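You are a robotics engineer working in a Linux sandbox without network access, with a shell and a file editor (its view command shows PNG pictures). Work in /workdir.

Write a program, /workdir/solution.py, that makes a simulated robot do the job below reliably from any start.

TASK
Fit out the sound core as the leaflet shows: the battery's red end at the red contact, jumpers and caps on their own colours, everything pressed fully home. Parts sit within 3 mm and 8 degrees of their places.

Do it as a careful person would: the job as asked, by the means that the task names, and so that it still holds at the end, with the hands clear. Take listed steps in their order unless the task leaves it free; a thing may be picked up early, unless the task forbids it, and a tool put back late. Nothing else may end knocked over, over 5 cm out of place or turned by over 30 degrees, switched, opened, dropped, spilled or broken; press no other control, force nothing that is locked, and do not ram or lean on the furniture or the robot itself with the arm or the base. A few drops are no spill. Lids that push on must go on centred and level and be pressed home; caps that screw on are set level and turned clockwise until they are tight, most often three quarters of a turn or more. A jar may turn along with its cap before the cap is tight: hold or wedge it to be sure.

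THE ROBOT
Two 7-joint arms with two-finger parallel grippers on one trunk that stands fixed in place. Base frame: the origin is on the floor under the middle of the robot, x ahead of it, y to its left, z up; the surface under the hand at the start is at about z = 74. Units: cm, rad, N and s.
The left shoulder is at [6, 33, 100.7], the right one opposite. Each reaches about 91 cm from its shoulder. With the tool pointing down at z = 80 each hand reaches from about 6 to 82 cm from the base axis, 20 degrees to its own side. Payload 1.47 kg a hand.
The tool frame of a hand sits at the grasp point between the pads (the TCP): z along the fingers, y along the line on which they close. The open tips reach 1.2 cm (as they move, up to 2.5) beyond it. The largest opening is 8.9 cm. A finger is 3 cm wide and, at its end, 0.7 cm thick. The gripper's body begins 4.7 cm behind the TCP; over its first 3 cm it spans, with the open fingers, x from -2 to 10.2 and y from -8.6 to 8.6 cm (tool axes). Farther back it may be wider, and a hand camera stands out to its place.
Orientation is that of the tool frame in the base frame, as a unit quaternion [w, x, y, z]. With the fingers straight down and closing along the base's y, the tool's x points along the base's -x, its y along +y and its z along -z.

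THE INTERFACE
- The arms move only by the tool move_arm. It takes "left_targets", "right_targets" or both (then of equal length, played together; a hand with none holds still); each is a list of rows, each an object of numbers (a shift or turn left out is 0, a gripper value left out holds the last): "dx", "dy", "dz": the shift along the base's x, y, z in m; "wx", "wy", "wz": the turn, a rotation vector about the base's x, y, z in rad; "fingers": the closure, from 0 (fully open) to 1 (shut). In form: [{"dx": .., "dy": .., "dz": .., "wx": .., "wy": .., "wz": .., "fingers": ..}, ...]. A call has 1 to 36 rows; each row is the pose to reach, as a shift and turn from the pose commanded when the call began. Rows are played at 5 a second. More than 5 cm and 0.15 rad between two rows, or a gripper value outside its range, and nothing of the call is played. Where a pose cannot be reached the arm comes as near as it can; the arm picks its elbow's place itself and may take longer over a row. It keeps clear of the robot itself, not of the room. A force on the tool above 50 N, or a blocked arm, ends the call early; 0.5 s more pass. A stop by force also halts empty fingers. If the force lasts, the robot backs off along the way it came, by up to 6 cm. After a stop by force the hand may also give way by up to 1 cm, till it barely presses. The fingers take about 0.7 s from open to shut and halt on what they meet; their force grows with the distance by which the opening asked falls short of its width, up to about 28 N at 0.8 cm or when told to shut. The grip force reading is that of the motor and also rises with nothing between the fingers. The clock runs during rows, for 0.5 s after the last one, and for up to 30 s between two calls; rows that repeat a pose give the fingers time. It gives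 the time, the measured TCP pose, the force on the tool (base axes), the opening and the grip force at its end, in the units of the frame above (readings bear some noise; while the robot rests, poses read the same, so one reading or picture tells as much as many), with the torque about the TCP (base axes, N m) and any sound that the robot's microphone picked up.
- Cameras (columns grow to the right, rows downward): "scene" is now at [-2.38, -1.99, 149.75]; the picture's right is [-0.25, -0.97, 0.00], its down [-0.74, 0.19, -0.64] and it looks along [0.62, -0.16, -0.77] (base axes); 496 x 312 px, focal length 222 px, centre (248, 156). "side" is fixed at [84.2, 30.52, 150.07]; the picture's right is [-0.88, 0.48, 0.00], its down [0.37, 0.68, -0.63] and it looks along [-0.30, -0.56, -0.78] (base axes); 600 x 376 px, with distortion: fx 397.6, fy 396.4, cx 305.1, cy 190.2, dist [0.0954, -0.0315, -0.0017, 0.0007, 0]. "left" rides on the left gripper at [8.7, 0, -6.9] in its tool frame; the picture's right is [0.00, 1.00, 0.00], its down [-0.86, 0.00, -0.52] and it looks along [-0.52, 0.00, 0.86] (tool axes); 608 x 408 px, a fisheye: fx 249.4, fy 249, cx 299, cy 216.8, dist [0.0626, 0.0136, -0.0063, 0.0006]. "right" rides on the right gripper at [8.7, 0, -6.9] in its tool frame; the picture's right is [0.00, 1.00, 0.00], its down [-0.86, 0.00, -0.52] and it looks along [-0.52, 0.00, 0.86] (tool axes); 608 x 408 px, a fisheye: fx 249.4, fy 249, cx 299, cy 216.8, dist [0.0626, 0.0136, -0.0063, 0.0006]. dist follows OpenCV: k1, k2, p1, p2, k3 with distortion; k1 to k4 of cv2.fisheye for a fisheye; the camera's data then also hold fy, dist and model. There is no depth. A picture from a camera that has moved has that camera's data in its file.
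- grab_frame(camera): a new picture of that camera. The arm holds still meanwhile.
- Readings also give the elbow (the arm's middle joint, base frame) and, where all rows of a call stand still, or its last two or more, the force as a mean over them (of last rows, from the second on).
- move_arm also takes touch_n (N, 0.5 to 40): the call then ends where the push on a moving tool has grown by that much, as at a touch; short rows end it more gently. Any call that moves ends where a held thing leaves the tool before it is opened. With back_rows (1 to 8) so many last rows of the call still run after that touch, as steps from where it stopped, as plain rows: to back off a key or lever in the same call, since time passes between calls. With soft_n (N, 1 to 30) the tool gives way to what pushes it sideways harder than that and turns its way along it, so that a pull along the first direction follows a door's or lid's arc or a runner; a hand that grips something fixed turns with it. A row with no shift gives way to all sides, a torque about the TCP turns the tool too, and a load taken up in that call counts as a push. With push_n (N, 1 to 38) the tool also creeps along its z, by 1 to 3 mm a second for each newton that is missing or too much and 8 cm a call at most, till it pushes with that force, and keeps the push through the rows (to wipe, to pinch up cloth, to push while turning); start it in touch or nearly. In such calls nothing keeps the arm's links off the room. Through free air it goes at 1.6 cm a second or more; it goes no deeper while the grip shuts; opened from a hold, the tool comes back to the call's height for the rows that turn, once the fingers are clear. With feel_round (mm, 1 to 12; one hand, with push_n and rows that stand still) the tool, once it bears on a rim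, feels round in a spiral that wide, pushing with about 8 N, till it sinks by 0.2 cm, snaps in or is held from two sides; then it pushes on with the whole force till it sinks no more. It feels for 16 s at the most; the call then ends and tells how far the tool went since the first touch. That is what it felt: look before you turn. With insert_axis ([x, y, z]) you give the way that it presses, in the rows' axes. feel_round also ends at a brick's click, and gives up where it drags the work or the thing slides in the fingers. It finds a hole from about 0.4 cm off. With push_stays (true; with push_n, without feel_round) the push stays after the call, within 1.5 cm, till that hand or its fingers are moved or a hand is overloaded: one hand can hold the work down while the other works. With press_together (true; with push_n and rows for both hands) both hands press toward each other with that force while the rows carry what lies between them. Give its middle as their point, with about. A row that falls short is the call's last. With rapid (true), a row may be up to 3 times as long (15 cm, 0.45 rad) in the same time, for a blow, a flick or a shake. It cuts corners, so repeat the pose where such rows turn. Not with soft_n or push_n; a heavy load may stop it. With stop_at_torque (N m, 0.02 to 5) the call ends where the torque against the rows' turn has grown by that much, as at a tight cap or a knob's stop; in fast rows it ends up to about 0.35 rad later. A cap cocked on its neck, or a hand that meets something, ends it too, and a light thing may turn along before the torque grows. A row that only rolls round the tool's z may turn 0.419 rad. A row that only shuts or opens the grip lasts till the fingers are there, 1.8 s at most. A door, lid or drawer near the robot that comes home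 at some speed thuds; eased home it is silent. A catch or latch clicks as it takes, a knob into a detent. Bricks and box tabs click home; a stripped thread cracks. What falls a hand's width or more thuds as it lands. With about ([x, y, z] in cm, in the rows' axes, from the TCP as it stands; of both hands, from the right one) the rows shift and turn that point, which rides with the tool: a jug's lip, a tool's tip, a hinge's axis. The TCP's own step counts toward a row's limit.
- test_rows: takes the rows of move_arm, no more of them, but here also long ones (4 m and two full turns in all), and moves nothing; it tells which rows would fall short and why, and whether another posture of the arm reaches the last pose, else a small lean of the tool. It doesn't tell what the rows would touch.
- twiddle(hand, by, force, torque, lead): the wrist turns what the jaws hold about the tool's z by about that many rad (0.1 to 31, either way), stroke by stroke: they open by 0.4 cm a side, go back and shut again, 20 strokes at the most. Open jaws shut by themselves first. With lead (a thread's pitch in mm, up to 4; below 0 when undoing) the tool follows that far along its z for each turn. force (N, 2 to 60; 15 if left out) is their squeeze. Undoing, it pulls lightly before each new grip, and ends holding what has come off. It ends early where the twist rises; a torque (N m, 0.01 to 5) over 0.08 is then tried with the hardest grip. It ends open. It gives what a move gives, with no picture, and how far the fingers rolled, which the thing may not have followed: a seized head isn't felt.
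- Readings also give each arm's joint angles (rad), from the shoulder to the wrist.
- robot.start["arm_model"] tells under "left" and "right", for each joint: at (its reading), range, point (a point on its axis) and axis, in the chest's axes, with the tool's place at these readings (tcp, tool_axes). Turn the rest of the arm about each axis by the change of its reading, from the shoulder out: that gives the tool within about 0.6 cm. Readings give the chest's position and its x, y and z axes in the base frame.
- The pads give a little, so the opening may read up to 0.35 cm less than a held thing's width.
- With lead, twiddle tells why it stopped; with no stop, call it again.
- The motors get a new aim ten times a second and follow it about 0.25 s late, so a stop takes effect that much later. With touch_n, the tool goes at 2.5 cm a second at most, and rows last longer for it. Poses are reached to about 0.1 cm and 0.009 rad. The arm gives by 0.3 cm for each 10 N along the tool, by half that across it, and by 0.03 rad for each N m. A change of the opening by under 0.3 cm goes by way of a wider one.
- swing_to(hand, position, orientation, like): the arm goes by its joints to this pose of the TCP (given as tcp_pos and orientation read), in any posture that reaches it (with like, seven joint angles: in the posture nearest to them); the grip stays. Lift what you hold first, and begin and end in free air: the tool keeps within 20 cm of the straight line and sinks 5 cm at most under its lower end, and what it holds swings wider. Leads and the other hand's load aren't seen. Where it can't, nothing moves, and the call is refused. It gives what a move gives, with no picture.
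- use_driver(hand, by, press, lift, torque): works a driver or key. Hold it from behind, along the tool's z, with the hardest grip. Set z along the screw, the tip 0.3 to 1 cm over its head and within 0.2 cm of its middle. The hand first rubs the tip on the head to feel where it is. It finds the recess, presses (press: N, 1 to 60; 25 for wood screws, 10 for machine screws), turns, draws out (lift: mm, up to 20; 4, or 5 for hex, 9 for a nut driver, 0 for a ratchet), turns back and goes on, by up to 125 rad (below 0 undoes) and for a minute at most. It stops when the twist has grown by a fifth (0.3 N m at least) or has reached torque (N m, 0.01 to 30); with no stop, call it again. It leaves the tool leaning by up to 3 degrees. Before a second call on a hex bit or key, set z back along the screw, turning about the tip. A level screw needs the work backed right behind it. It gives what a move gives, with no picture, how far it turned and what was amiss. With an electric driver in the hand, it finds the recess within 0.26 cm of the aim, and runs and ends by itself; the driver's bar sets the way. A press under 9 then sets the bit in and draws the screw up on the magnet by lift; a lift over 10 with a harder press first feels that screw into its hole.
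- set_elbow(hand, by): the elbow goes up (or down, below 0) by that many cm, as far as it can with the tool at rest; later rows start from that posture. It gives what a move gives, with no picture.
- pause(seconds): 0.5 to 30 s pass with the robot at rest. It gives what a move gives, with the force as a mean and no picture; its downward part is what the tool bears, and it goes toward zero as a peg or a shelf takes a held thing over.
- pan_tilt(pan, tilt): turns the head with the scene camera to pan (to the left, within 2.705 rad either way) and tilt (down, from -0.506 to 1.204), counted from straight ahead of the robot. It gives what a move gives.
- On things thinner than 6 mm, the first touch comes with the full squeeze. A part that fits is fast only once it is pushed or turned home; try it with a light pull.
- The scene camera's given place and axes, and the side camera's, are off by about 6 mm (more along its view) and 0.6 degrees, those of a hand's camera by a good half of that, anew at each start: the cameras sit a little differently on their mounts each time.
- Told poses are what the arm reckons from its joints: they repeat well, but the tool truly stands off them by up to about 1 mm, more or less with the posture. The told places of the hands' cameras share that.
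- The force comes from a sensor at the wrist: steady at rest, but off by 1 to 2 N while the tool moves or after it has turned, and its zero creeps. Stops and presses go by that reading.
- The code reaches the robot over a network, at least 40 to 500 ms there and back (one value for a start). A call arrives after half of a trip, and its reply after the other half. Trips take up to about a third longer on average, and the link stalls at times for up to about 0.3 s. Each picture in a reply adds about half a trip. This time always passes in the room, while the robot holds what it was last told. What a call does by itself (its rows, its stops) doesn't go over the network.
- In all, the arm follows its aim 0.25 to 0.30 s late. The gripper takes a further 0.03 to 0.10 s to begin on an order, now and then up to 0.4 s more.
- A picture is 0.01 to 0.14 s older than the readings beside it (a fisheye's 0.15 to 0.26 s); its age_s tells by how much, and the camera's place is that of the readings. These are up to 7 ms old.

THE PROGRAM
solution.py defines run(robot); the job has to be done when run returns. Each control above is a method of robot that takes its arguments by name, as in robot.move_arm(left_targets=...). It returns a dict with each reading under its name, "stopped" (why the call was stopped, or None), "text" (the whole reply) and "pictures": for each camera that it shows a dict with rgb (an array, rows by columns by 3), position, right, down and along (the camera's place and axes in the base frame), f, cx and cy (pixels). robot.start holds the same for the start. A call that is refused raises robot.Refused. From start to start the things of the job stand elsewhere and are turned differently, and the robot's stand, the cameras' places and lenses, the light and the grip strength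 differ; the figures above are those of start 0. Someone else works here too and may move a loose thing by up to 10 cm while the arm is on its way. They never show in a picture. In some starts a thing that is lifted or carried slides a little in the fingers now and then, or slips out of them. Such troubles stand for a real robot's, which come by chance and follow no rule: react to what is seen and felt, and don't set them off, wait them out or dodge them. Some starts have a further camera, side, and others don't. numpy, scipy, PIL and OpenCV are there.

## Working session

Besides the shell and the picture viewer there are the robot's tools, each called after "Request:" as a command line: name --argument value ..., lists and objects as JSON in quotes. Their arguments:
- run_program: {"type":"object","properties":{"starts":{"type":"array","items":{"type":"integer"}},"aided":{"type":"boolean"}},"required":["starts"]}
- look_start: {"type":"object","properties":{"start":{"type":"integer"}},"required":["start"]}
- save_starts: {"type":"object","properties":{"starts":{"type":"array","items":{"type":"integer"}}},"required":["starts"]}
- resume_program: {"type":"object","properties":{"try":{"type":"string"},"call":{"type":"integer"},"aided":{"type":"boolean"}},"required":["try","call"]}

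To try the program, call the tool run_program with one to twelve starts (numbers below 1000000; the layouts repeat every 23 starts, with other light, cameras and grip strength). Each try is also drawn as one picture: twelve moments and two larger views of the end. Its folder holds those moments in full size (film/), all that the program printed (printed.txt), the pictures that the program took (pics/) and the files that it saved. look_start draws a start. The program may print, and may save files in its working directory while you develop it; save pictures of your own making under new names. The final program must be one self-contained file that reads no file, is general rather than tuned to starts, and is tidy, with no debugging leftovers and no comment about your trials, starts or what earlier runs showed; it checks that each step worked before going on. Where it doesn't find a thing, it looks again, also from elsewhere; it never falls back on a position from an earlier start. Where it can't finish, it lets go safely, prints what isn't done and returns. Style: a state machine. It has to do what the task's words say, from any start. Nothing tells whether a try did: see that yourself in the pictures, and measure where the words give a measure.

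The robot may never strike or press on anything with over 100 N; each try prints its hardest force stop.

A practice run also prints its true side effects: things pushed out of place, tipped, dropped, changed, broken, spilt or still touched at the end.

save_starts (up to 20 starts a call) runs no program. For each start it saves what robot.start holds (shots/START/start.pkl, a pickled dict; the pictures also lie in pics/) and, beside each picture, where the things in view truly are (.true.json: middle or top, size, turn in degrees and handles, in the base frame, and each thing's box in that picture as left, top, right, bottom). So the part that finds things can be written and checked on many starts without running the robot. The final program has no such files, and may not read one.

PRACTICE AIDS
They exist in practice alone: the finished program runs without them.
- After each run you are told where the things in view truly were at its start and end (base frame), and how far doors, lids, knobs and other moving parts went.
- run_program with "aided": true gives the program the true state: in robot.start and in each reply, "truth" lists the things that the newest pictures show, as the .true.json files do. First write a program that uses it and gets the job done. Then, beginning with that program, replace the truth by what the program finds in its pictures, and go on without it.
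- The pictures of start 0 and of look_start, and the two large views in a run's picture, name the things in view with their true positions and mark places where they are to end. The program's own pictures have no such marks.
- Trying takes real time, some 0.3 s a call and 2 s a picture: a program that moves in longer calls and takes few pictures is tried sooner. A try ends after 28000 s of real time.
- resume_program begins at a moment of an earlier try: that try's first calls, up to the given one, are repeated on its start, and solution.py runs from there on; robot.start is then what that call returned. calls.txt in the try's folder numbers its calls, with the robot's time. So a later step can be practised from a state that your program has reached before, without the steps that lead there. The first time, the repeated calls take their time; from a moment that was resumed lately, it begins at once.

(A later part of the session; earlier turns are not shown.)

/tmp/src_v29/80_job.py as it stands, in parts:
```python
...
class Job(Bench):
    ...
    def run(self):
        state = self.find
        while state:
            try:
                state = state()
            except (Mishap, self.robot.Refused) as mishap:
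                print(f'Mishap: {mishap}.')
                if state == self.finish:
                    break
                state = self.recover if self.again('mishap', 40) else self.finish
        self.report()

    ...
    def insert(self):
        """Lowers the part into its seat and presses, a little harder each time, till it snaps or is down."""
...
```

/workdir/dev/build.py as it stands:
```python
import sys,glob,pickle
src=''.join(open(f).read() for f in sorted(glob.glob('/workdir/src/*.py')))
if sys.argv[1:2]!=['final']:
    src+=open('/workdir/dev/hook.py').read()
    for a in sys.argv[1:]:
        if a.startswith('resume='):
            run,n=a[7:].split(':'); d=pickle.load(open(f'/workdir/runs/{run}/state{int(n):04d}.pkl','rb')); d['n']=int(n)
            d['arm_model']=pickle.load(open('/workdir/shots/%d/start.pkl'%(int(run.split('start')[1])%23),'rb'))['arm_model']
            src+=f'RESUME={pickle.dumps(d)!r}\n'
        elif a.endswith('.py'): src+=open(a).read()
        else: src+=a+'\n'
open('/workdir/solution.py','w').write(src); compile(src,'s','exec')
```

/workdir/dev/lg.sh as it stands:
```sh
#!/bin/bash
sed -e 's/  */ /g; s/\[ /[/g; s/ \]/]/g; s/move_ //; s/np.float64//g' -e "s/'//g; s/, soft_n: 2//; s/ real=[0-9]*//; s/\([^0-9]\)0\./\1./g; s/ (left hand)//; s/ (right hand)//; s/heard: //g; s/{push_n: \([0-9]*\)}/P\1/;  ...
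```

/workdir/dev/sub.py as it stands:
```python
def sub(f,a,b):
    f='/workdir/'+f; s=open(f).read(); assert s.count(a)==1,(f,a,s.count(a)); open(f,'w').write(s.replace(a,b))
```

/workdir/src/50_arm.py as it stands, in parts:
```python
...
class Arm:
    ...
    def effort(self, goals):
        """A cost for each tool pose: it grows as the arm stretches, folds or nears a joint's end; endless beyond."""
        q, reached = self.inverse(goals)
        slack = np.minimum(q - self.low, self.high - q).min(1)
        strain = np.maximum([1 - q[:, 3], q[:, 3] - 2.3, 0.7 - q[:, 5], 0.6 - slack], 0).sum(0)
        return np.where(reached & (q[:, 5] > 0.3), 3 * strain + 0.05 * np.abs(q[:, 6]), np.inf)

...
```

```bash
cd /workdir/runs; bash ../dev/lg.sh 030_start25/log.txt | cut -c1-200; grep -B8 -A3 "did not get hold" 029_start25/log.txt 029_start29/log.txt 029_start43/log.txt -h | bash ../dev/lg.sh | cut -c1-160
```

```text
/workdir/runs/030_start25 None
plan [switch block] #127 t=256
 left 2.2 14/21y-49 > 30/0y-90 True
pick [switch block] #127 t=256
 #130 swing {hand: left} F [.3 .1 -.1] o 8.88 q [. .97 .24 .78 .16 1.52 -.64] > [.14 .94 -.01 .9 .45 1.4 -.86] 
 #133 T5 F [. -.2 -.2] o 2.76 
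 SHORT [.53 .64 4.16] [.1 -.1 .3] [.12 1.31 .09 .42 .35 1.49 -.79] [left hand out of reach, approached as far as the arm can: row 3 (row 3: the arm is stretched; short by .5 cm and .0 rad)]
 MISHAP the fingers did not get hold of the switch block
recover [switch block] #133 t=271
inspect [switch block] #133 t=271
 #136 swing {hand: left} F [.1 -.2 .3] o 2.76 q [.06 .94 .18 .92 .3 1.36 -.81] > [.18 1.06 .04 .67 .32 1.49 .04] 
 q [.61] [-16.16 12.89 .77] -13/-21y-60
plan [switch block] #142 t=287
 left 2.2 -15/-21y131 > -30/-0y90 True
pick [switch block] #142 t=287
 #146 swing {hand: left} F [-.1 -.1 .2] o 8.83 q [.27 .92 -.19 .93 .52 1.45 1.83] > [.14 .93 . .92 .46 1.39 2.27] 
 #149 T5 F [.1 .1 .1] o 2.81 
 #150 G F [.3 .1 .4] o 2.21 
 hover q.60 [-.02 -.02 .] [. . .5]
carry [switch block] #150 t=305
align [switch block] #152 t=310
 #153 T4 F [.1 -.3 -.1] o 2.21 
 #154 hold q.31 slide -.05 [-.04 -.03 -.03]
 spine a.64 [-.09 .01 .07] [-.1 . -.2]
insert [switch block] #154 t=313
 #155 T4 F [. -.1 .2] o 2.21 rel [.01 .01 .87] .3d 
 #156 T3 F [-.2 . .7] o 2.21 rel [-.02 .09 .5] .5d TOUCH
 #157 P5 F [-.2 -.4 1.5] o 2.21 rel [.04 .02 .06] .5d 
 #158 P5 F [-1.2 -.5 4.9] o 2.21 rel [.05 .03 -.06] .5d snap
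 #159 G F [.1 . -.2] o 2.81 rel [.05 .02 -.06] .6d 
check [switch block] #159 t=322
 spine a.76 [.05 .02 .] [-.1 . -.2]
 #162 seated q.43 h-.06
END 162 cpu=5
check [cutoff pin] #258 t=498
 spine a.71 [.13 .08 .02] [. .1 .]
 #262 seated q.33 h.07
plan [orange cap] #262 t=502
 right 1.5 -0/-0y15 > 0/0y90 True
pick [orange cap] #262 t=502
 #266 T5 F [.4 .2 .4] o 2.05 
 #267 G F [.3 .1 .2] o .0 
 MISHAP the fingers did not get hold of the orange cap
recover [orange cap] #267 t=517
 #268 G F [.1 .3 .2] o 2.07 
inspect [orange cap] #268 t=518
--
check [speaker] #59 t=155
 spine a.71 [.2 .04 .02] [. .1 -.2]
 #62 seated q.42 h-.09
plan [battery] #62 t=158
 right 1.8 30/-0y-2 > 30/0y90 True
pick [battery] #62 t=158
 #65 T5 F [. -.2 .1] o 2.4 
 #66 G F [-.3 -.2 2.4] o .0 
 MISHAP the fingers did not get hold of the battery
recover [battery] #66 t=175
 #67 G F [. .1 -.1] o 2.4 
inspect [battery] #67 t=176
--
check [crystal] #257 t=533
 spine a.68 [-.1 .02 .06] [-.2 .3 .1]
 #260 seated q.48 h.06
plan [light module] #260 t=536
 right 2.39 0/-0y76 > 0/-0y90 True
pick [light module] #260 t=536
 #263 T5 F [-.1 -.1 .] o 2.95 
 #264 G F [-.1 . -.2] o .0 
 MISHAP the fingers did not get hold of the light module
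recover [light module] #264 t=545
 #265 G F [-.2 .1 .] o 3.01 
inspect [light module] #265 t=546
```

```bash
cd /workdir; python - <<'E'
import sys; sys.path.insert(0,'dev')
from sub import sub
sub('src/50_arm.py','''        strain = np.maximum([1 - q[:, 3], q[:, 3] - 2.3, 0.7 - q[:, 5], 0.6 - slack], 0).sum(0)
''','''        strain = np.maximum([1 - q[:, 3], 3 * (0.75 - q[:, 3]), q[:, 3] - 2.3, 0.7 - q[:, 5], 0.6 - slack], 0).sum(0)
''')
E
cd runs; grep -A12 "did not get hold" 029_start25/log.txt 029_start29/log.txt 029_start43/log.txt -h | bash ../dev/lg.sh | cut -c1-120; cat ../dev/m7.py
```

```text
 MISHAP the fingers did not get hold of the orange cap
recover [orange cap] #267 t=517
 #268 G F [.1 .3 .2] o 2.07 
inspect [orange cap] #268 t=518
 q [-.25]
search [orange cap] #274 t=530
 #278 swing {hand: right} F [-.2 . .7] o 8.88 q [1.08 .7 -.86 1.6 -.15 1.05 1.41] > [.33 .33 . 1.62 -.55 1.33 1.38] 
 q [.78] missing []
plan [orange cap] #284 t=556
 right 1.5 0/0y-30 > 0/0y90 True
pick [orange cap] #284 t=556
 #287 T5 F [-.2 -.1 .] o 2.07 
 #288 G F [-.1 . -.1] o 1.47 
--
 MISHAP the fingers did not get hold of the battery
recover [battery] #66 t=175
 #67 G F [. .1 -.1] o 2.4 
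inspect [battery] #67 t=176
 q [-.05]
search [battery] #75 t=196
 q [.7] missing []
plan [battery] #82 t=214
 left 1.8 -30/0y-2 > -30/0y90 True
pick [battery] #82 t=214
 #86 T5 F [. -.2 -.2] o 2.37 
 #87 G F [-.1 -.2 -.1] o 1.76 
 hover q.81 [-.12 -.05 -.01] [. . .1]
--
 MISHAP the fingers did not get hold of the light module
recover [light module] #264 t=545
 #265 G F [-.2 .1 .] o 3.01 
inspect [light module] #265 t=546
 q [-.3]
search [light module] #272 t=561
 #276 swing {hand: left} F [-.3 -.3 -.3] o 8.87 q [-.43 .1 .92 2.39 1.07 .61 -1.98] > [.41 .07 .06 2.38 1.15 .68 -2.02] 
 q [.7] missing []
plan [light module] #280 t=573
 right 2.39 -0/-0y-104 > 0/-0y90 True
pick [light module] #280 t=573
 #284 T5 F [. . .2] o 2.95 
 #285 G F [.1 .3 .5] o 2.39 
# planner completeness: parts moved by up to 10 cm from their layout places
from eng import *
from m1 import desc
import warnings; warnings.simplefilter('ignore')
rng=np.random.default_rng(int(sys.argv[1])); T0=time.time()
boot=pickle.load(open('boot.pkl','rb')); cal=pickle.load(open('cal.pkl','rb'))
while time.time()-T0<float(sys.argv[2]):
    s=int(rng.integers(23)); j=Job(NS(start=geo.start(s),Refused=ValueError)); S=cal[s][0]; j.set_board(S); B=[[t['kind'],T] for t,T,a,i in boot[s]]
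    for p in j.parts: b=[b for b in B if b[0]==p.kind.name][0]; B=[x for x in B if x is not b]; p.pose=b[1]
    for p in j.parts:
        k=p.kind
        if rng.random()<.5:
            for _ in range(50):
                at=p.middle+turn(Z,rng.uniform(0,360))[:3,0]*rng.uniform(4,10); r=k.shape.radius
                R=turn(Z,rng.uniform(0,360))@p.pose
                if rng.random()<.3: R=turn(Z,rng.uniform(0,360))@k.rests[rng.integers(len(k.rests))]
                if not np.isfinite(k.unsteadiness(R)): continue
                T=k.laid(R,at,ground_height(S,at)); P=apply(T,k.shape.cloud)
                if not in_work_area(S,P,.5).all() or np.ptp(ground_height(S,P))>0: continue
                rel=Relief(S,j.things(p))
                if rel.clearance(np.eye(4)[None],P,1)[0]>-.05: break
            else: continue
            p.pose=T; seq=f'{s} {p.name} {apply(inv(S),at)[:2].round(1)} {desc(T)}'; t1=time.time()
            for it in range(8):
                j.part=p; p.tries.clear(); j.plan(); m=j.move; q=j.part
                if m is None: seq+=' NONE'+(' sweep' if plan_sweep(k.shape,p.pose,Relief(S,j.things(p)),j.arms) else ' NOSWEEP'); break
                tl=lambda T:np.degrees(np.arcsin(T[2,0])).round()
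                if m.seats: seq+=f' seat'; break
                T=m.put@inv(m.take)@q.pose; c=apply(T,q.kind.shape.middle); L=q.kind.laid(T,c,ground_height(S,c))
                seq+=f' ({"" if q is p else q.name+" "}{tl(m.take):.0f}>{tl(m.put):.0f} d{(T-L)[2,3]:.1f})'; q.pose=L
            else: seq+=' LOOP'
            print(seq,f'{time.time()-t1:.0f}s',flush=True)
        j.mark_fitted(p,True)
```

```bash
cd /workdir/dev; export OMP_NUM_THREADS=1 OPENBLAS_NUM_THREADS=1; sed -i 's/s=int(rng.integers(23));/s=int(rng.choice(sorted(set(cal)\&set(boot))));/' m7.py; (timeout 560 python m7.py 1 500 > o1.txt 2>&1 &) ; timeout 560 python m7.py 2 500 > o2.txt 2>&1; sleep 10; cat o1.txt o2.txt | wc -l; cat o1.txt o2.txt | grep -c "seat"; cat o1.txt o2.txt | grep -v " seat " | cut -c1-200 | head -30; cat o1.txt o2.txt | grep -c " d[0-9.-]*)"; cat o1.txt o2.txt | grep " d0\.[4-9]\| d1\." | cut -c1-160 | head -20
```

```text
67
56
Traceback (most recent call last):
  File "/workdir/dev/m7.py", line 26, in <module>
    if m is None: seq+=' NONE'+(' sweep' if plan_sweep(k.shape,p.pose,Relief(S,j.things(p)),j.arms) else ' NOSWEEP'); break
                                            ~~~~~~~~~~^^^^^^^^^^^^^^^^^^^^^^^^^^^^^^^^^^^^^^^^^^^^^
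  File "/workdir/src/60_plan.py", line 179, in plan_sweep
    (fingers, body), middle, heights = hand_points(0), apply(T, shape.middle), apply(T, shape.corners)[:, 2]
                                                       ~~~~~^^^^^^^^^^^^^^^^^
  File "/workdir/src/10_base.py", line 58, in apply
    moved = points @ np.swapaxes(T[..., :3, :3], -1, -2)
                                 ~^^^^^^^^^^^^^
TypeError: 'NoneType' object is not subscriptable
25
0 orange cap [ 12.1 -22.8] 0/-90y-29 (60>-30 d0.9) seat 20s
0 crystal [10.6  8.5] 0/-90y-53 (0>0 d-0.1) (60>-30 d0.4) seat 74s
0 orange cap [ 10.1 -15.6] 0/nany-116 (0>0 d-0.1) (60>-30 d0.9) seat 38s
0 crystal [12.5  7.9] -90/0y3 (0>30 d0.4) (60>-30 d0.4) seat 79s
19 cutoff pin [ -6.9 -19.5] -1/0y64 (59>-30 d0.9) (60>-30 d-0.1) seat 24s
8 blue cap [ 32.8 -15.5] 0/0y-50 (15>15 d-0.1) (60>-30 d0.9) seat 43s
```

```bash
cd /workdir/dev; export OMP_NUM_THREADS=1 OPENBLAS_NUM_THREADS=1; sed -i 's/j.part=p; p.tries.clear(); j.plan();/j.part=p; p.tries.clear(); p.tries["stuck"]=5; j.plan();/' m7.py; (timeout 570 python m7.py 1 480 > o1.txt 2>&1 &) ; timeout 570 python m7.py 3 480 > o2.txt 2>&1; sleep 5; cat o1.txt o2.txt | wc -l; cat o1.txt o2.txt | grep -c "seat"; cat o1.txt o2.txt | grep -v " seat " | cut -c1-200 | head -30
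```

```text
156
154
6 switch block [34.6 19. ] -90/0y97 NONE sweep 2s
13 switch block [ 8.3 16. ] 90/0y109 NONE NOSWEEP 0s
```

```bash
cd /workdir; python - <<'E'
import sys; sys.path.insert(0,'dev')
from sub import sub
sub('src/80_job.py','''            except (Mishap, self.robot.Refused) as mishap:
''','''            except (Mishap, self.robot.Refused, ValueError, cv2.error) as mishap:  # the last two: a useless picture
''')
E
cat src/25_models.py src/40_colour.py src/42_board.py
```

```text
# ---------------------------------------------------------------- the kit

BOARD = np.array([33.97, 11.96, 1.1])  # half length, half width, thickness
FLOOR = 0.6  # the top of the spine's plate, on which its pockets stand
LEAFLET, LEAN = (21, 18.2), 0.5  # the leaflet's half width and the y of its foot; how far back it leans as it rises
WALLS, FRONT = (58, 38), 31  # how far the work area reaches to each side of the board's middle, behind it and before it


def faces(radii, paint, length, height):
    """Rings of paint on both end faces of a block."""
    disc = lathe([(r, length / 2) for r in radii], paint)
    return [disc.moved(shift(z=height / 2) @ turn(Y, side)) for side in (90, -90)]


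def post(length, x, inner, thick, high, lead, paint, yaw):
    """An upright that stands `inner` off the middle line, with a lead-in towards that line."""
    cuts = ((inner, FLOOR), (inner, high - lead), (inner + lead, high))
    rings = [[(x + i * length / 2, y, z) for i, y in ((1, near), (1, inner + thick), (-1, inner + thick), (-1, near))]
             for near, z in cuts]
    return Solid(rings + [[(x, inner + (lead + thick) / 2, high)] * 4], paint).moved(turn(Z, yaw))


def spine_solids():
    """The bare spine: its plate, the pockets, the battery's cradle and the sockets of the pin and the crystal."""
    solids = [box(30.15, 3.6, 0, FLOOR, 'grey', rounding=0.2)]
    for length, width, x, high in ((1.2, 2.6, -13.77, 1.49), (4.8, 2.4, -2.59, 1.09), (4.0, 2.2, 4.6, 1.19),
                                   (2.0, 2.4, 11.9, 1.49), (1.1, 2.6, 14.14, 1.49)):
        solids.append(pocket(length + 0.04, width + 0.04, FLOOR, high, 0.33, 0.13, 'grey', x))
    cradle = [post(1.86, 0, 3.28, 0.31, 2.28, 0.15, paint, yaw) for paint, yaw in (('red', -90), ('black', 90))]
    cradle += [post(length, side * x, 0.92, 0.43, 1.69, 0.13, 'grey', yaw)
               for length, x in ((0.86, 2.87), (0.3, 1.21)) for side in (1, -1) for yaw in (0, 180)]
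    solids += [solid.moved(shift(-9.18)) for solid in cradle]
    for x, outer, inner, high, paint in ((1.21, 0.7, 0.29, 1.77, 'steel'), (8.6, 1.01, 0.73, 1.29, 'brass')):
        solids.append(lathe([(inner, FLOOR), (outer, FLOOR), (outer, high), (inner + 0.08, high),
                             (inner, high - 0.08), (inner, FLOOR)], paint, (x, 0)))
    return solids


def jumper(paint):
    return [box(1.2, 1.6, 0.7, 1.93, paint, rounding=0.08), box(0.97, 1.37, 0, 0.7, paint)]


def cap(paint):
    profile = [(0, 0.8), (0.31, 0.8), (0.31, 0.1), (0.41, 0), (0.75, 0), (0.75, 1.02), (0.6, 1.17), (0, 1.17)]
    return [lathe(profile, ['black'] * 2 + [paint] * 5)]


def kit_solids():
    """The solids of each kind of part, by its name."""
    stem = [(0.78, 1.56), (0.76, 1.56), (0.29, 1.56), (0.29, 2.32), (0, 2.32)]
    pin = [(0, 0), (0.18, 0), (0.26, 0.08), (0.26, 0.9), (0.7, 0.9), (0.7, 2.0), (0.6, 2.1), (0, 2.1)]
    return {
        'speaker': [box(1.2, 2.6, 0, 2.6, 'black', rounding=0.2)]
        + faces((1.16, 1.14, 0.42, 0), ['black', 'cone', 'bronze'], 1.24, 2.6),
        'battery': [lathe([(0, -3.24), (0.9, -3.24), (0.9, 1.98), (0.9, 3.24), (0, 3.24)],
                          ['green', 'green', 'red', 'red']).moved(shift(z=0.9) @ turn(Y, 90))],
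        'clip': [box(0.99, 2.72, 1.85, 2.24, 'yellow', rounding=0.05)]
        + [box(0.99, 0.42, 0, 1.85, 'yellow', (0, y), 0.05) for y in (1.15, -1.15)],
        'sound card': [frame([(0, 0, 0), (2.38, 1.18, 0), (2.38, 1.18, 1.03), (2.38, 1.18, 1.25), (0, 0, 1.25)],
                             ['black', 'black', 'green', 'green']), box(1.0, 1.2, 1.25, 1.35, 'black')]
        + [pocket(1.0, 1.4, 1.25, 1.86, 0.34, 0.135, paint, x) for paint, x in (('red', -1.4), ('white', 1.4))],
        'switch block': [box(4.0, 2.2, 0, 1.55, 'slate', rounding=0.16)]
        + [lathe(stem, ['slate'] + [paint] * 3, (x, 0)) for paint, x in (('orange', -1.1), ('blue', 1.1))],
        'red jumper': jumper('red'),
        'white jumper': jumper('white'),
        'cutoff pin': [lathe(pin, 'steel')],
        'orange cap': cap('orange'),
        'blue cap': cap('blue'),
        'crystal': [lathe([(0, 0), (0.7, 0), (0.7, 1.8), (0, 2.58)], 'purple', sides=6).moved(turn(Z, 30))],
        'light module': [box(2.0, 2.39, 0, 2.39, 'copper', rounding=0.08)]
        + faces((0.54, 0.52, 0), ['copper', 'lamp'], 2.04, 2.39),
        'lens': [box(1.1, 2.58, 0, 2.58, 'teal', rounding=0.17)]
        + faces((1.1, 1.08, 0), ['teal', 'glass'], 1.16, 2.58),
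        'cage': [lathe([(1.04, 0.68), (1.04, 0.1), (1.14, 0), (1.4, 0), (1.4, 0.68), (1.04, 0.68)], 'brass'),
                 lathe([(0, 2.76), (1.4, 2.76), (1.4, 3.68), (1.2, 3.88), (0, 3.88)], 'brass')]
        + [box(0.25, 0.4, 0.68, 2.76, 'brass', (1.235, 0)).moved(turn(Z, yaw)) for yaw in range(0, 360, 60)],
    }


def finger_shape(side):
    """The end of one finger: its pad faces -y and its tip lies at z = 0."""
    return Shape([box(2.72, 0.33, -3.75, -0.075, 'black', (-0.08 * side, 0.165), 0.05),
                  box(2.88, 0.51, -3.8, 0, 'black', (0, 0.585), 0.05),
                  box(1.6, 0.53, -3.8, -1.1, 'black', (0, 1.105))], 0.2, 1.)


FINGERS = finger_shape(1), finger_shape(-1)
KNUCKLE = Shape([frame([(0, 0, -9), (1.3, 3.6, -9), (1.3, 1.1, -3.3), (0, 0, -3.3)], 'black', (0, 1.3))], 9., 9.)
SPINE = Shape(spine_solids(), 0.15, 0.25)
PLATE = Shape([box(2 * BOARD[0], 2 * BOARD[1], -BOARD[2], 0, 'tan')], 0.5, 5.)
# What is fixed to the board: a block, the stops round the spine, and four pegs.
FITTINGS = Shape([box(2.32, 2.32, 0, 1.08, 'wood', (4, 7.5))]
                 + [box(0.97, 2.86, 0, 0.44, 'wood', (x, 0)) for x in (15.64, -15.64)]
                 + [box(7.96, 0.97, 0, 0.44, 'wood', (0, y)) for y in (2.36, -2.36)]
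                 + [box(0.46, 0.46, 0, 0.65, 'wood', (x, y)) for x in (-23.48, -28.52) for y in (-6.38, -8.62)])


# ---------------------------------------------------------------- colours

# For each paint: the tone of a top face (brightness, redness and blueness, as logarithms against the table's grey),
# how much darker a side face is, and the six entries of the Cholesky factor of the tone's scatter.
PAINTS = {
    'table': (0.00, 0.00, 0.00, 0.00, 0.104, 0.000, 0.019, 0.000, 0.000, 0.019),
    'tan': (-0.06, 0.12, -0.24, 0.00, 0.105, 0.000, 0.019, 0.001, 0.000, 0.020),
    'black': (-0.68, 0.02, -0.06, 0.50, 0.334, 0.005, 0.072, 0.009, -0.047, 0.091),
    'slate': (-0.40, 0.01, 0.02, 0.44, 0.211, 0.010, 0.144, 0.003, -0.157, 0.073),
    'cone': (-0.15, 0.01, -0.03, 0.68, 0.187, -0.010, 0.050, 0.022, -0.072, 0.051),
    'bronze': (-0.02, 0.05, -0.08, 0.46, 0.139, -0.001, 0.053, 0.008, -0.081, 0.049),
    'green': (-0.62, -0.42, -0.42, 0.32, 0.259, 0.035, 0.245, 0.033, 0.097, 0.111),
    'red': (-0.53, 0.87, -0.11, 0.51, 0.245, -0.113, 0.231, 0.018, 0.039, 0.090),
    'yellow': (-0.01, 0.16, -0.86, 0.68, 0.207, -0.013, 0.036, 0.084, -0.117, 0.209),
    'white': (0.37, 0.02, -0.02, 0.62, 0.201, 0.002, 0.039, 0.011, -0.020, 0.040),
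    'orange': (-0.26, 0.55, -0.62, 0.66, 0.197, -0.033, 0.084, 0.076, -0.157, 0.108),
    'blue': (-0.45, -0.33, 0.48, 0.51, 0.195, 0.050, 0.132, -0.037, -0.099, 0.058),
    'steel': (-0.06, 0.05, -0.08, 0.36, 0.228, 0.015, 0.065, 0.003, -0.081, 0.066),
    'purple': (-0.34, 0.36, 0.60, 0.41, 0.209, -0.022, 0.093, -0.005, 0.178, 0.122),
    'copper': (-0.58, 0.60, -0.54, 0.43, 0.328, -0.105, 0.128, 0.106, -0.125, 0.124),
    'lamp': (0.13, 0.19, -0.69, 0.67, 0.208, -0.042, 0.077, 0.055, 0.006, 0.107),
    'teal': (-0.27, -0.45, -0.01, 0.30, 0.277, 0.124, 0.246, -0.007, -0.055, 0.053),
    'glass': (0.37, -0.16, -0.07, 0.69, 0.210, -0.009, 0.058, 0.023, -0.054, 0.044),
    'brass': (-0.50, 0.22, -0.57, 0.29, 0.286, -0.020, 0.064, 0.065, -0.120, 0.102),
    'grey': (0.08, 0.02, -0.02, 0.44, 0.221, 0.003, 0.026, 0.006, -0.010, 0.029),
    'wood': (0.07, 0.20, -0.29, 0.62, 0.155, -0.001, 0.024, 0.005, -0.011, 0.031),
}
TONES = np.array([[1, 1, 1], [3, -3, 0], [0, -3, 3]], np.float32).T / 3


def likelihoods(tones):
    """How well each paint suits each tone, as logarithms: by paint, then for side faces and for top faces."""
    flat = np.ascontiguousarray(tones.reshape(-1, 3).T)
    for *mean, lit, a, b, c, d, e, f in PAINTS.values():
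        sharpen = np.linalg.inv(np.float32([[a, 0, 0], [b, c, 0], [d, e, f]]))
        off = sharpen @ (flat - np.float32(mean)[:, None])
        distances = [((off - sharpen[:, :1] * np.float32(change)) ** 2).sum(0) for change in (-lit, 0)]
        yield (-np.float32(np.log(a * c * f)) - 4 * np.log1p(np.array(distances) / 5)).reshape(2, *tones.shape[:2])


def beyond_board(board, points):
    """How far points lie outside the board's outline; below zero over the board."""
    return (np.abs(apply(inv(board), points)[..., :2]) - BOARD[:2]).max(-1)


def backdrop(view, board, pixels):
    """For each pixel: how far outside the board it looks, and whether at its rim, at other things, past the fingers."""
    rays = view.rays(pixels)
    top, foot = (view.eye + rays * ((board[2, 3] - depth - view.eye[2]) / np.minimum(rays[..., 2:], -0.05))
                 for depth in (0, BOARD[2]))
    beyond = np.minimum(beyond_board(board, top), beyond_board(board, foot))
    rim = (beyond < 0.25) & (beyond_board(board, top) > -0.25)
    shown, origin, stride = view.holds(pixels, 2), pixels[0, 0], pixels[0, 1, 0] - pixels[0, 0, 0]
    for shape, T in view.hiders:
        hull = cv2.convexHull(((view.project(apply(T, shape.edge)) - origin) / stride).astype(np.int32))
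        shown &= cv2.dilate(cv2.fillConvexPoly(np.zeros(shown.shape, np.uint8), hull, 1), np.ones((3, 3))) == 0
    eye, way = apply(inv(board), view.eye), rays @ board[:3, :3]
    facing = Y - LEAN * Z
    distance = (LEAFLET[1] - 0.3 + LEAN * BOARD[2] - eye @ facing) / np.maximum(way @ facing, 1e-3)
    sheet = eye + way * distance[..., None]
    leaflet = (np.abs(sheet[..., 0]) < LEAFLET[0] + 0.3) & (sheet[..., 2] > -BOARD[2])
    return beyond, rim, leaflet | ~in_work_area(board, foot, 0), shown


def in_work_area(board, points, margin):
    """Whether points lie over the table, that far from its edges, the walls and the leaflet."""
    x, y = np.moveaxis(apply(inv(board), points), -1, 0)[:2]
    return (np.abs(x) < WALLS[0] - margin) & (y > margin - FRONT) & (y < WALLS[1] - margin) & (
        (y < LEAFLET[1] - 0.3 - margin) | (np.abs(x) > LEAFLET[0] + 0.3 + margin))


def lighting(view, board):
    """How exposure, shade and colour cast shift the tones over a picture, by the look of the table and the board."""
    if view.light is None:
        height, width = view.rgb.shape[:2]
        pixels = np.stack(np.meshgrid(np.arange(2, width, 4), np.arange(2, height, 4)), -1)
        beyond, rim, other, shown = backdrop(view, board, pixels)
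        off = np.log(cv2.resize(view.rgb, None, fx=0.25, fy=0.25, interpolation=cv2.INTER_AREA) + 8) @ TONES
        off -= (beyond < 0)[..., None] * np.float32(PAINTS['tan'][:3])
        usable = shown & ~rim & ~other & (beyond > 4.5 - BOARD[1])
        light = np.median(off[usable], axis=0) if usable.any() else np.zeros(3)
        for tolerance, blur in ((0.6, 14), (0.3, 9), (0.15, 6)):
            weight = usable * np.exp(-(((off - light) / [tolerance, 0.07, 0.09]) ** 2).sum(-1))
            light = (cv2.GaussianBlur(off * weight[..., None], (0, 0), blur) + 0.03 * light) / (
                cv2.GaussianBlur(weight, (0, 0), blur)[..., None] + 0.03)
        view.light = np.float32(light)
    return cv2.resize(view.light, None, fx=4, fy=4)


class Patch:
    """A piece of a picture as maps: where each paint shows unexpectedly, and where edges run in each direction."""

    def __init__(self, view, board, known, points=None):
        height, width = view.rgb.shape[:2]
        corners = np.array([[0, 0], [width, height]]) if points is None else view.project(points)
        self.low = np.clip(corners.min(0) - 6, 0, [width - 8, height - 8]).astype(int)
        high = np.clip(corners.max(0) + 6, self.low + 8, [width, height]).astype(int)
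        self.view, self.size = view, high - self.low
        piece = np.s_[self.low[1]:high[1], self.low[0]:high[0]]
        tones = np.log(view.rgb[piece] + 8) @ TONES - lighting(view, board)[piece]
        pixels = np.stack(np.meshgrid(*map(np.arange, self.low, high)), -1)
        beyond, rim, other, self.shown = backdrop(view, board, pixels)
        expected = {'tan': (beyond < 0.15), 'table': beyond > -0.15, 'white': other, 'black': other}
        self.busy, self.open = rim | other, self.shown & ~other
        for shape, T in known:
            for paint in shape.paint_names:
                mask = self.cover(apply(T, shape.skin[shape.skin_paint == paint]), 0.3)
                expected[paint], self.busy = expected.get(paint, False) | mask, self.busy | mask
        self.suits = dict(zip(PAINTS, likelihoods(tones)))
        usual = np.max([np.where(mask, self.suits[paint].max(0), -99) for paint, mask in expected.items()], 0)
        self.rival = np.maximum(usual, np.max([suit.max(0) for suit in self.suits.values()], 0) - 2.5)
        self.edges = self.edge_maps(tones)

    def edge_maps(self, tones):
        """For each of eight directions, how much each pixel speaks for an edge; less so where known things are."""
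        smooth = cv2.GaussianBlur(tones * np.float32([1, 0.8, 0.8]), (0, 0), 1.)
        dx, dy = (cv2.Sobel(smooth, cv2.CV_32F, *order, ksize=1, scale=0.5) for order in ((1, 0), (0, 1)))
        xx, xy, yy = ((a * b) @ np.ones(3, np.float32) for a, b in ((dx, dx), (dx, dy), (dy, dy)))
        angles = np.arange(8, dtype=np.float32)[:, None, None] * np.float32(np.pi / 8)
        slopes = np.sqrt(np.abs(np.cos(angles) ** 2 * xx + np.sin(2 * angles) * xy + np.sin(angles) ** 2 * yy))
        slopes = np.maximum(slopes - np.roll(slopes, 4, 0), 0) ** 2
        return self.shown * (slopes / (slopes + 0.02 ** 2) - np.where(self.busy, 0.5, 0.25).astype(np.float32))

    def colour(self, paint):
        """From -1 to 1, how much each pixel speaks for a side face and for a top face of that paint."""
        least = {'steel': [-0.15, -0.15], 'white': [-0.15, -1]}.get(paint, [-1, -1])
        return self.shown * np.clip((self.suits[paint] - self.rival) / 2.5, np.float32(least)[:, None, None], 1)

    def cover(self, points, radius):
        """The pixels within that many cm of the points."""
        mask = np.zeros(self.size[::-1], np.uint8)
        at = (self.view.project(points) - self.low).round().astype(int)
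        inside = ((at >= -5) & (at < self.size + 5)).all(1)
        if inside.any():
            mask[tuple(np.clip(at[inside], 0, self.size - 1).T[::-1])] = 1
            reach = int(radius * self.view.focal[0] / np.linalg.norm(points[inside] - self.view.eye, axis=1).min())
            mask = cv2.dilate(mask, cv2.getStructuringElement(cv2.MORPH_ELLIPSE, (2 * reach + 1,) * 2))
        return mask > 0

    def scores(self, kind, poses, shifts, hiders=()):
        """How well the part suits the picture in each pose at each shift, and the most that it could."""
        view, shape = self.view, kind.shape
        middle = apply(poses, shape.middle).mean(0)
        moves = (view.project(middle + shifts) - view.project(middle)).round().astype(int)
        pad = np.abs(moves).max() + 1
        maps = np.concatenate([self.edges, *map(self.colour, shape.paint_names)])
        maps = np.pad(maps, [(0, 0), (pad, pad), (pad, pad)])
        strides = np.array([1, maps.shape[2]])
        layer_of = 8 + 2 * np.searchsorted(shape.paint_names, shape.skin_paint)
        found, most = np.zeros((len(poses), len(shifts))), np.zeros(len(poses))
        for k, T in enumerate(poses):
            eye = apply(inv(T), view.eye)
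            facing = np.einsum('ni,ni->n', shape.skin_normal, unit(eye - shape.skin))
            skin = np.flatnonzero(facing > 0.15)[::2]
            skin = skin[~shape.hides(eye, shape.skin[skin])]
            index, at, across, rim = shape.outline(eye)
            points = apply(T, np.r_[shape.skin[skin], at])
            pixels = view.project(points)
            normal = view.project(apply(T, at + 0.01 * across)) - pixels[len(skin):]
            direction = np.round(np.arctan2(normal[:, 1], normal[:, 0]) * 8 / np.pi).astype(int) % 8
            layers = np.r_[layer_of[skin] + (shape.skin_normal[skin] @ T[2, :3] > 0.6), direction]
            length = shape.span[index] * np.linalg.norm(np.cross(shape.along[index], unit(eye - at)), axis=1)
            weights = np.r_[2 * shape.skin_area * facing[skin], length * np.where(rim, 0.4, 0.2)].astype(np.float32)
            weights *= view.clear(points, hiders) if hiders else 1
            pixels = np.clip((pixels - self.low).round().astype(int), -1, self.size)
            places = layers * maps[0].size + (pixels + pad) @ strides
            found[k] = weights @ maps.take(places[:, None] + moves @ strides, mode='clip')
            most[k] = weights @ np.pad(self.shown, 1)[pixels[:, 1] + 1, pixels[:, 0] + 1]
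        return found, most


# ---------------------------------------------------------------- finding the board

def find_board(views, table):
    """The tan board's rough pose, its y pointing away from the robot, and how much of it showed."""
    cell = 0.5
    x, y = np.arange(15, 105, cell), np.arange(-80, 80, cell)
    grid = np.stack(np.broadcast_arrays(x[:, None], y, table + BOARD[2]), -1)
    votes = []
    for view in views:
        pixels = view.project(grid)
        seen = view.holds(pixels)
        colour = np.log(np.maximum(view.sample(pixels), 0) + 8)
        colour -= np.median(colour[seen], axis=0)
        red, green, blue = np.moveaxis(colour, -1, 0)
        tan = (green - blue > 0.13) & (red - green < green - blue) & (red > green)
        plain = np.abs(colour - colour.mean(-1, keepdims=True)).max(-1) < 0.08
        votes.append(seen * (tan - 0.5 * (plain & (green > -0.5))))
    votes = np.clip(np.sum(votes, 0), -1, 1).astype(np.float32)
    around = np.stack(np.meshgrid(*[np.arange(-42, 42.1, cell)] * 2, 0, indexing='ij'), -1)[:, :, 0]
    found = []
    for yaw in range(-170, -9, 2):
        beyond = (np.abs(around @ turn(Z, yaw)[:3, :3])[..., :2] - BOARD[:2]).max(-1)
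        kernel = np.where(beyond < 0, 1., -1. * (beyond < 4)) / (beyond < 0).sum()
        score = cv2.filter2D(votes, -1, kernel, borderType=cv2.BORDER_CONSTANT)
        best = np.unravel_index(score.argmax(), score.shape)
        found.append((score[best], shift(*grid[best]) @ turn(Z, yaw)))
    score, T = max(found, key=lambda item: item[0])
    return T, score


def calibrate(views, arms, board):
    """Fits the board with its bare spine and each hand camera's true place; gives the pose and the edges' agreement."""
    first = board
    stiffness = block_diag(spread((2, 2, 0.05), (0.05, 0.05, 5)), *[spread((0.3, 0.3, 0.6), 0.4)] * 2,
                           *[spread(0.02, 0.05)] * len(views))
    for reach in (24, 14, 8, 5, 3, 3, 2, 2):
        edges, rows = [], []
        for (k, view), shape in itertools.product(enumerate(views), [PLATE] + [SPINE] * (reach < 5)):
            view.place()
            found = Edges(view, shape, board, reach, keep=lambda at: np.linalg.norm(at - view.eye, axis=1) < 30)
            J = np.zeros((len(found.at), len(views) + 3, 6))
            J[:, 0], J[:, 3 + k] = found.motion(board[:3, 3]), found.motion(view.eye)
            J[:, 1 + arms.index(view.arm)] = -J[:, 3 + k] @ np.kron(np.eye(2), view.pose[:3, :3])
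            edges.append(found)
            rows.append(J.reshape(len(J), len(stiffness)))
        pull = np.r_[untwist(first @ inv(board), board[:3, 3]), np.ravel([-untwist(arm.mount) for arm in arms]),
                     np.zeros(6 * len(views))]
        delta = settle(np.vstack(rows), edges, 4 * stiffness, reach, pull).reshape(-1, 6)
        board = twist(delta[0], board[:3, 3]) @ board
        for arm, change in zip(arms, delta[1:]):
            arm.mount, arm.camera = arm.mount @ twist(change), arm.camera @ twist(change)
    for arm in arms:
        find_fingers([view for view in views if view.arm is arm], arm)
    return board, np.concatenate([found.agreement() for found in edges]).mean()


def find_fingers(views, arm):
    """Sets the camera's place on the hand so that the fingers' outlines lie where the pictures show them."""
    for reach in (6, 4, 2, 2):
        edges = []
        for view in views:
            view.place()
            edges += [Edges(view, shape, T, reach, keep=lambda at: apply(inv(T), at)[:, 2] > -2.6, own=True)
                      for shape, T in view.hiders if shape in FINGERS]
        for found in edges:
            found.weight *= found.rim
        J = np.vstack([found.gain @ found.view.tool[:3, :3] for found in edges])
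        arm.camera = shift(*-settle(J, edges, 400 * np.eye(3), reach, np.zeros(3))) @ arm.camera
    for view in views:
        view.place()
```

```bash
cd /workdir; python dev/build.py final; awk 'length>120' solution.py | wc -l; wc -l solution.py; grep -n "open(\|pickle\|truth\|print(" solution.py; python -m pyflakes solution.py 2>&1 | head; cp solution.py /tmp/final_v30.py; rm -rf /tmp/src_v30; cp -r src /tmp/src_v30
```

```text
0
1868 solution.py
1492:                print(f'Mishap: {mishap}.')
1501:                print(f'Not done: the {part.name} is not fitted.')
1503:            print('Not done: a part has not snapped home.')
1524:        print('The board is nowhere to be seen.')
python3.13: No module named pyflakes
```

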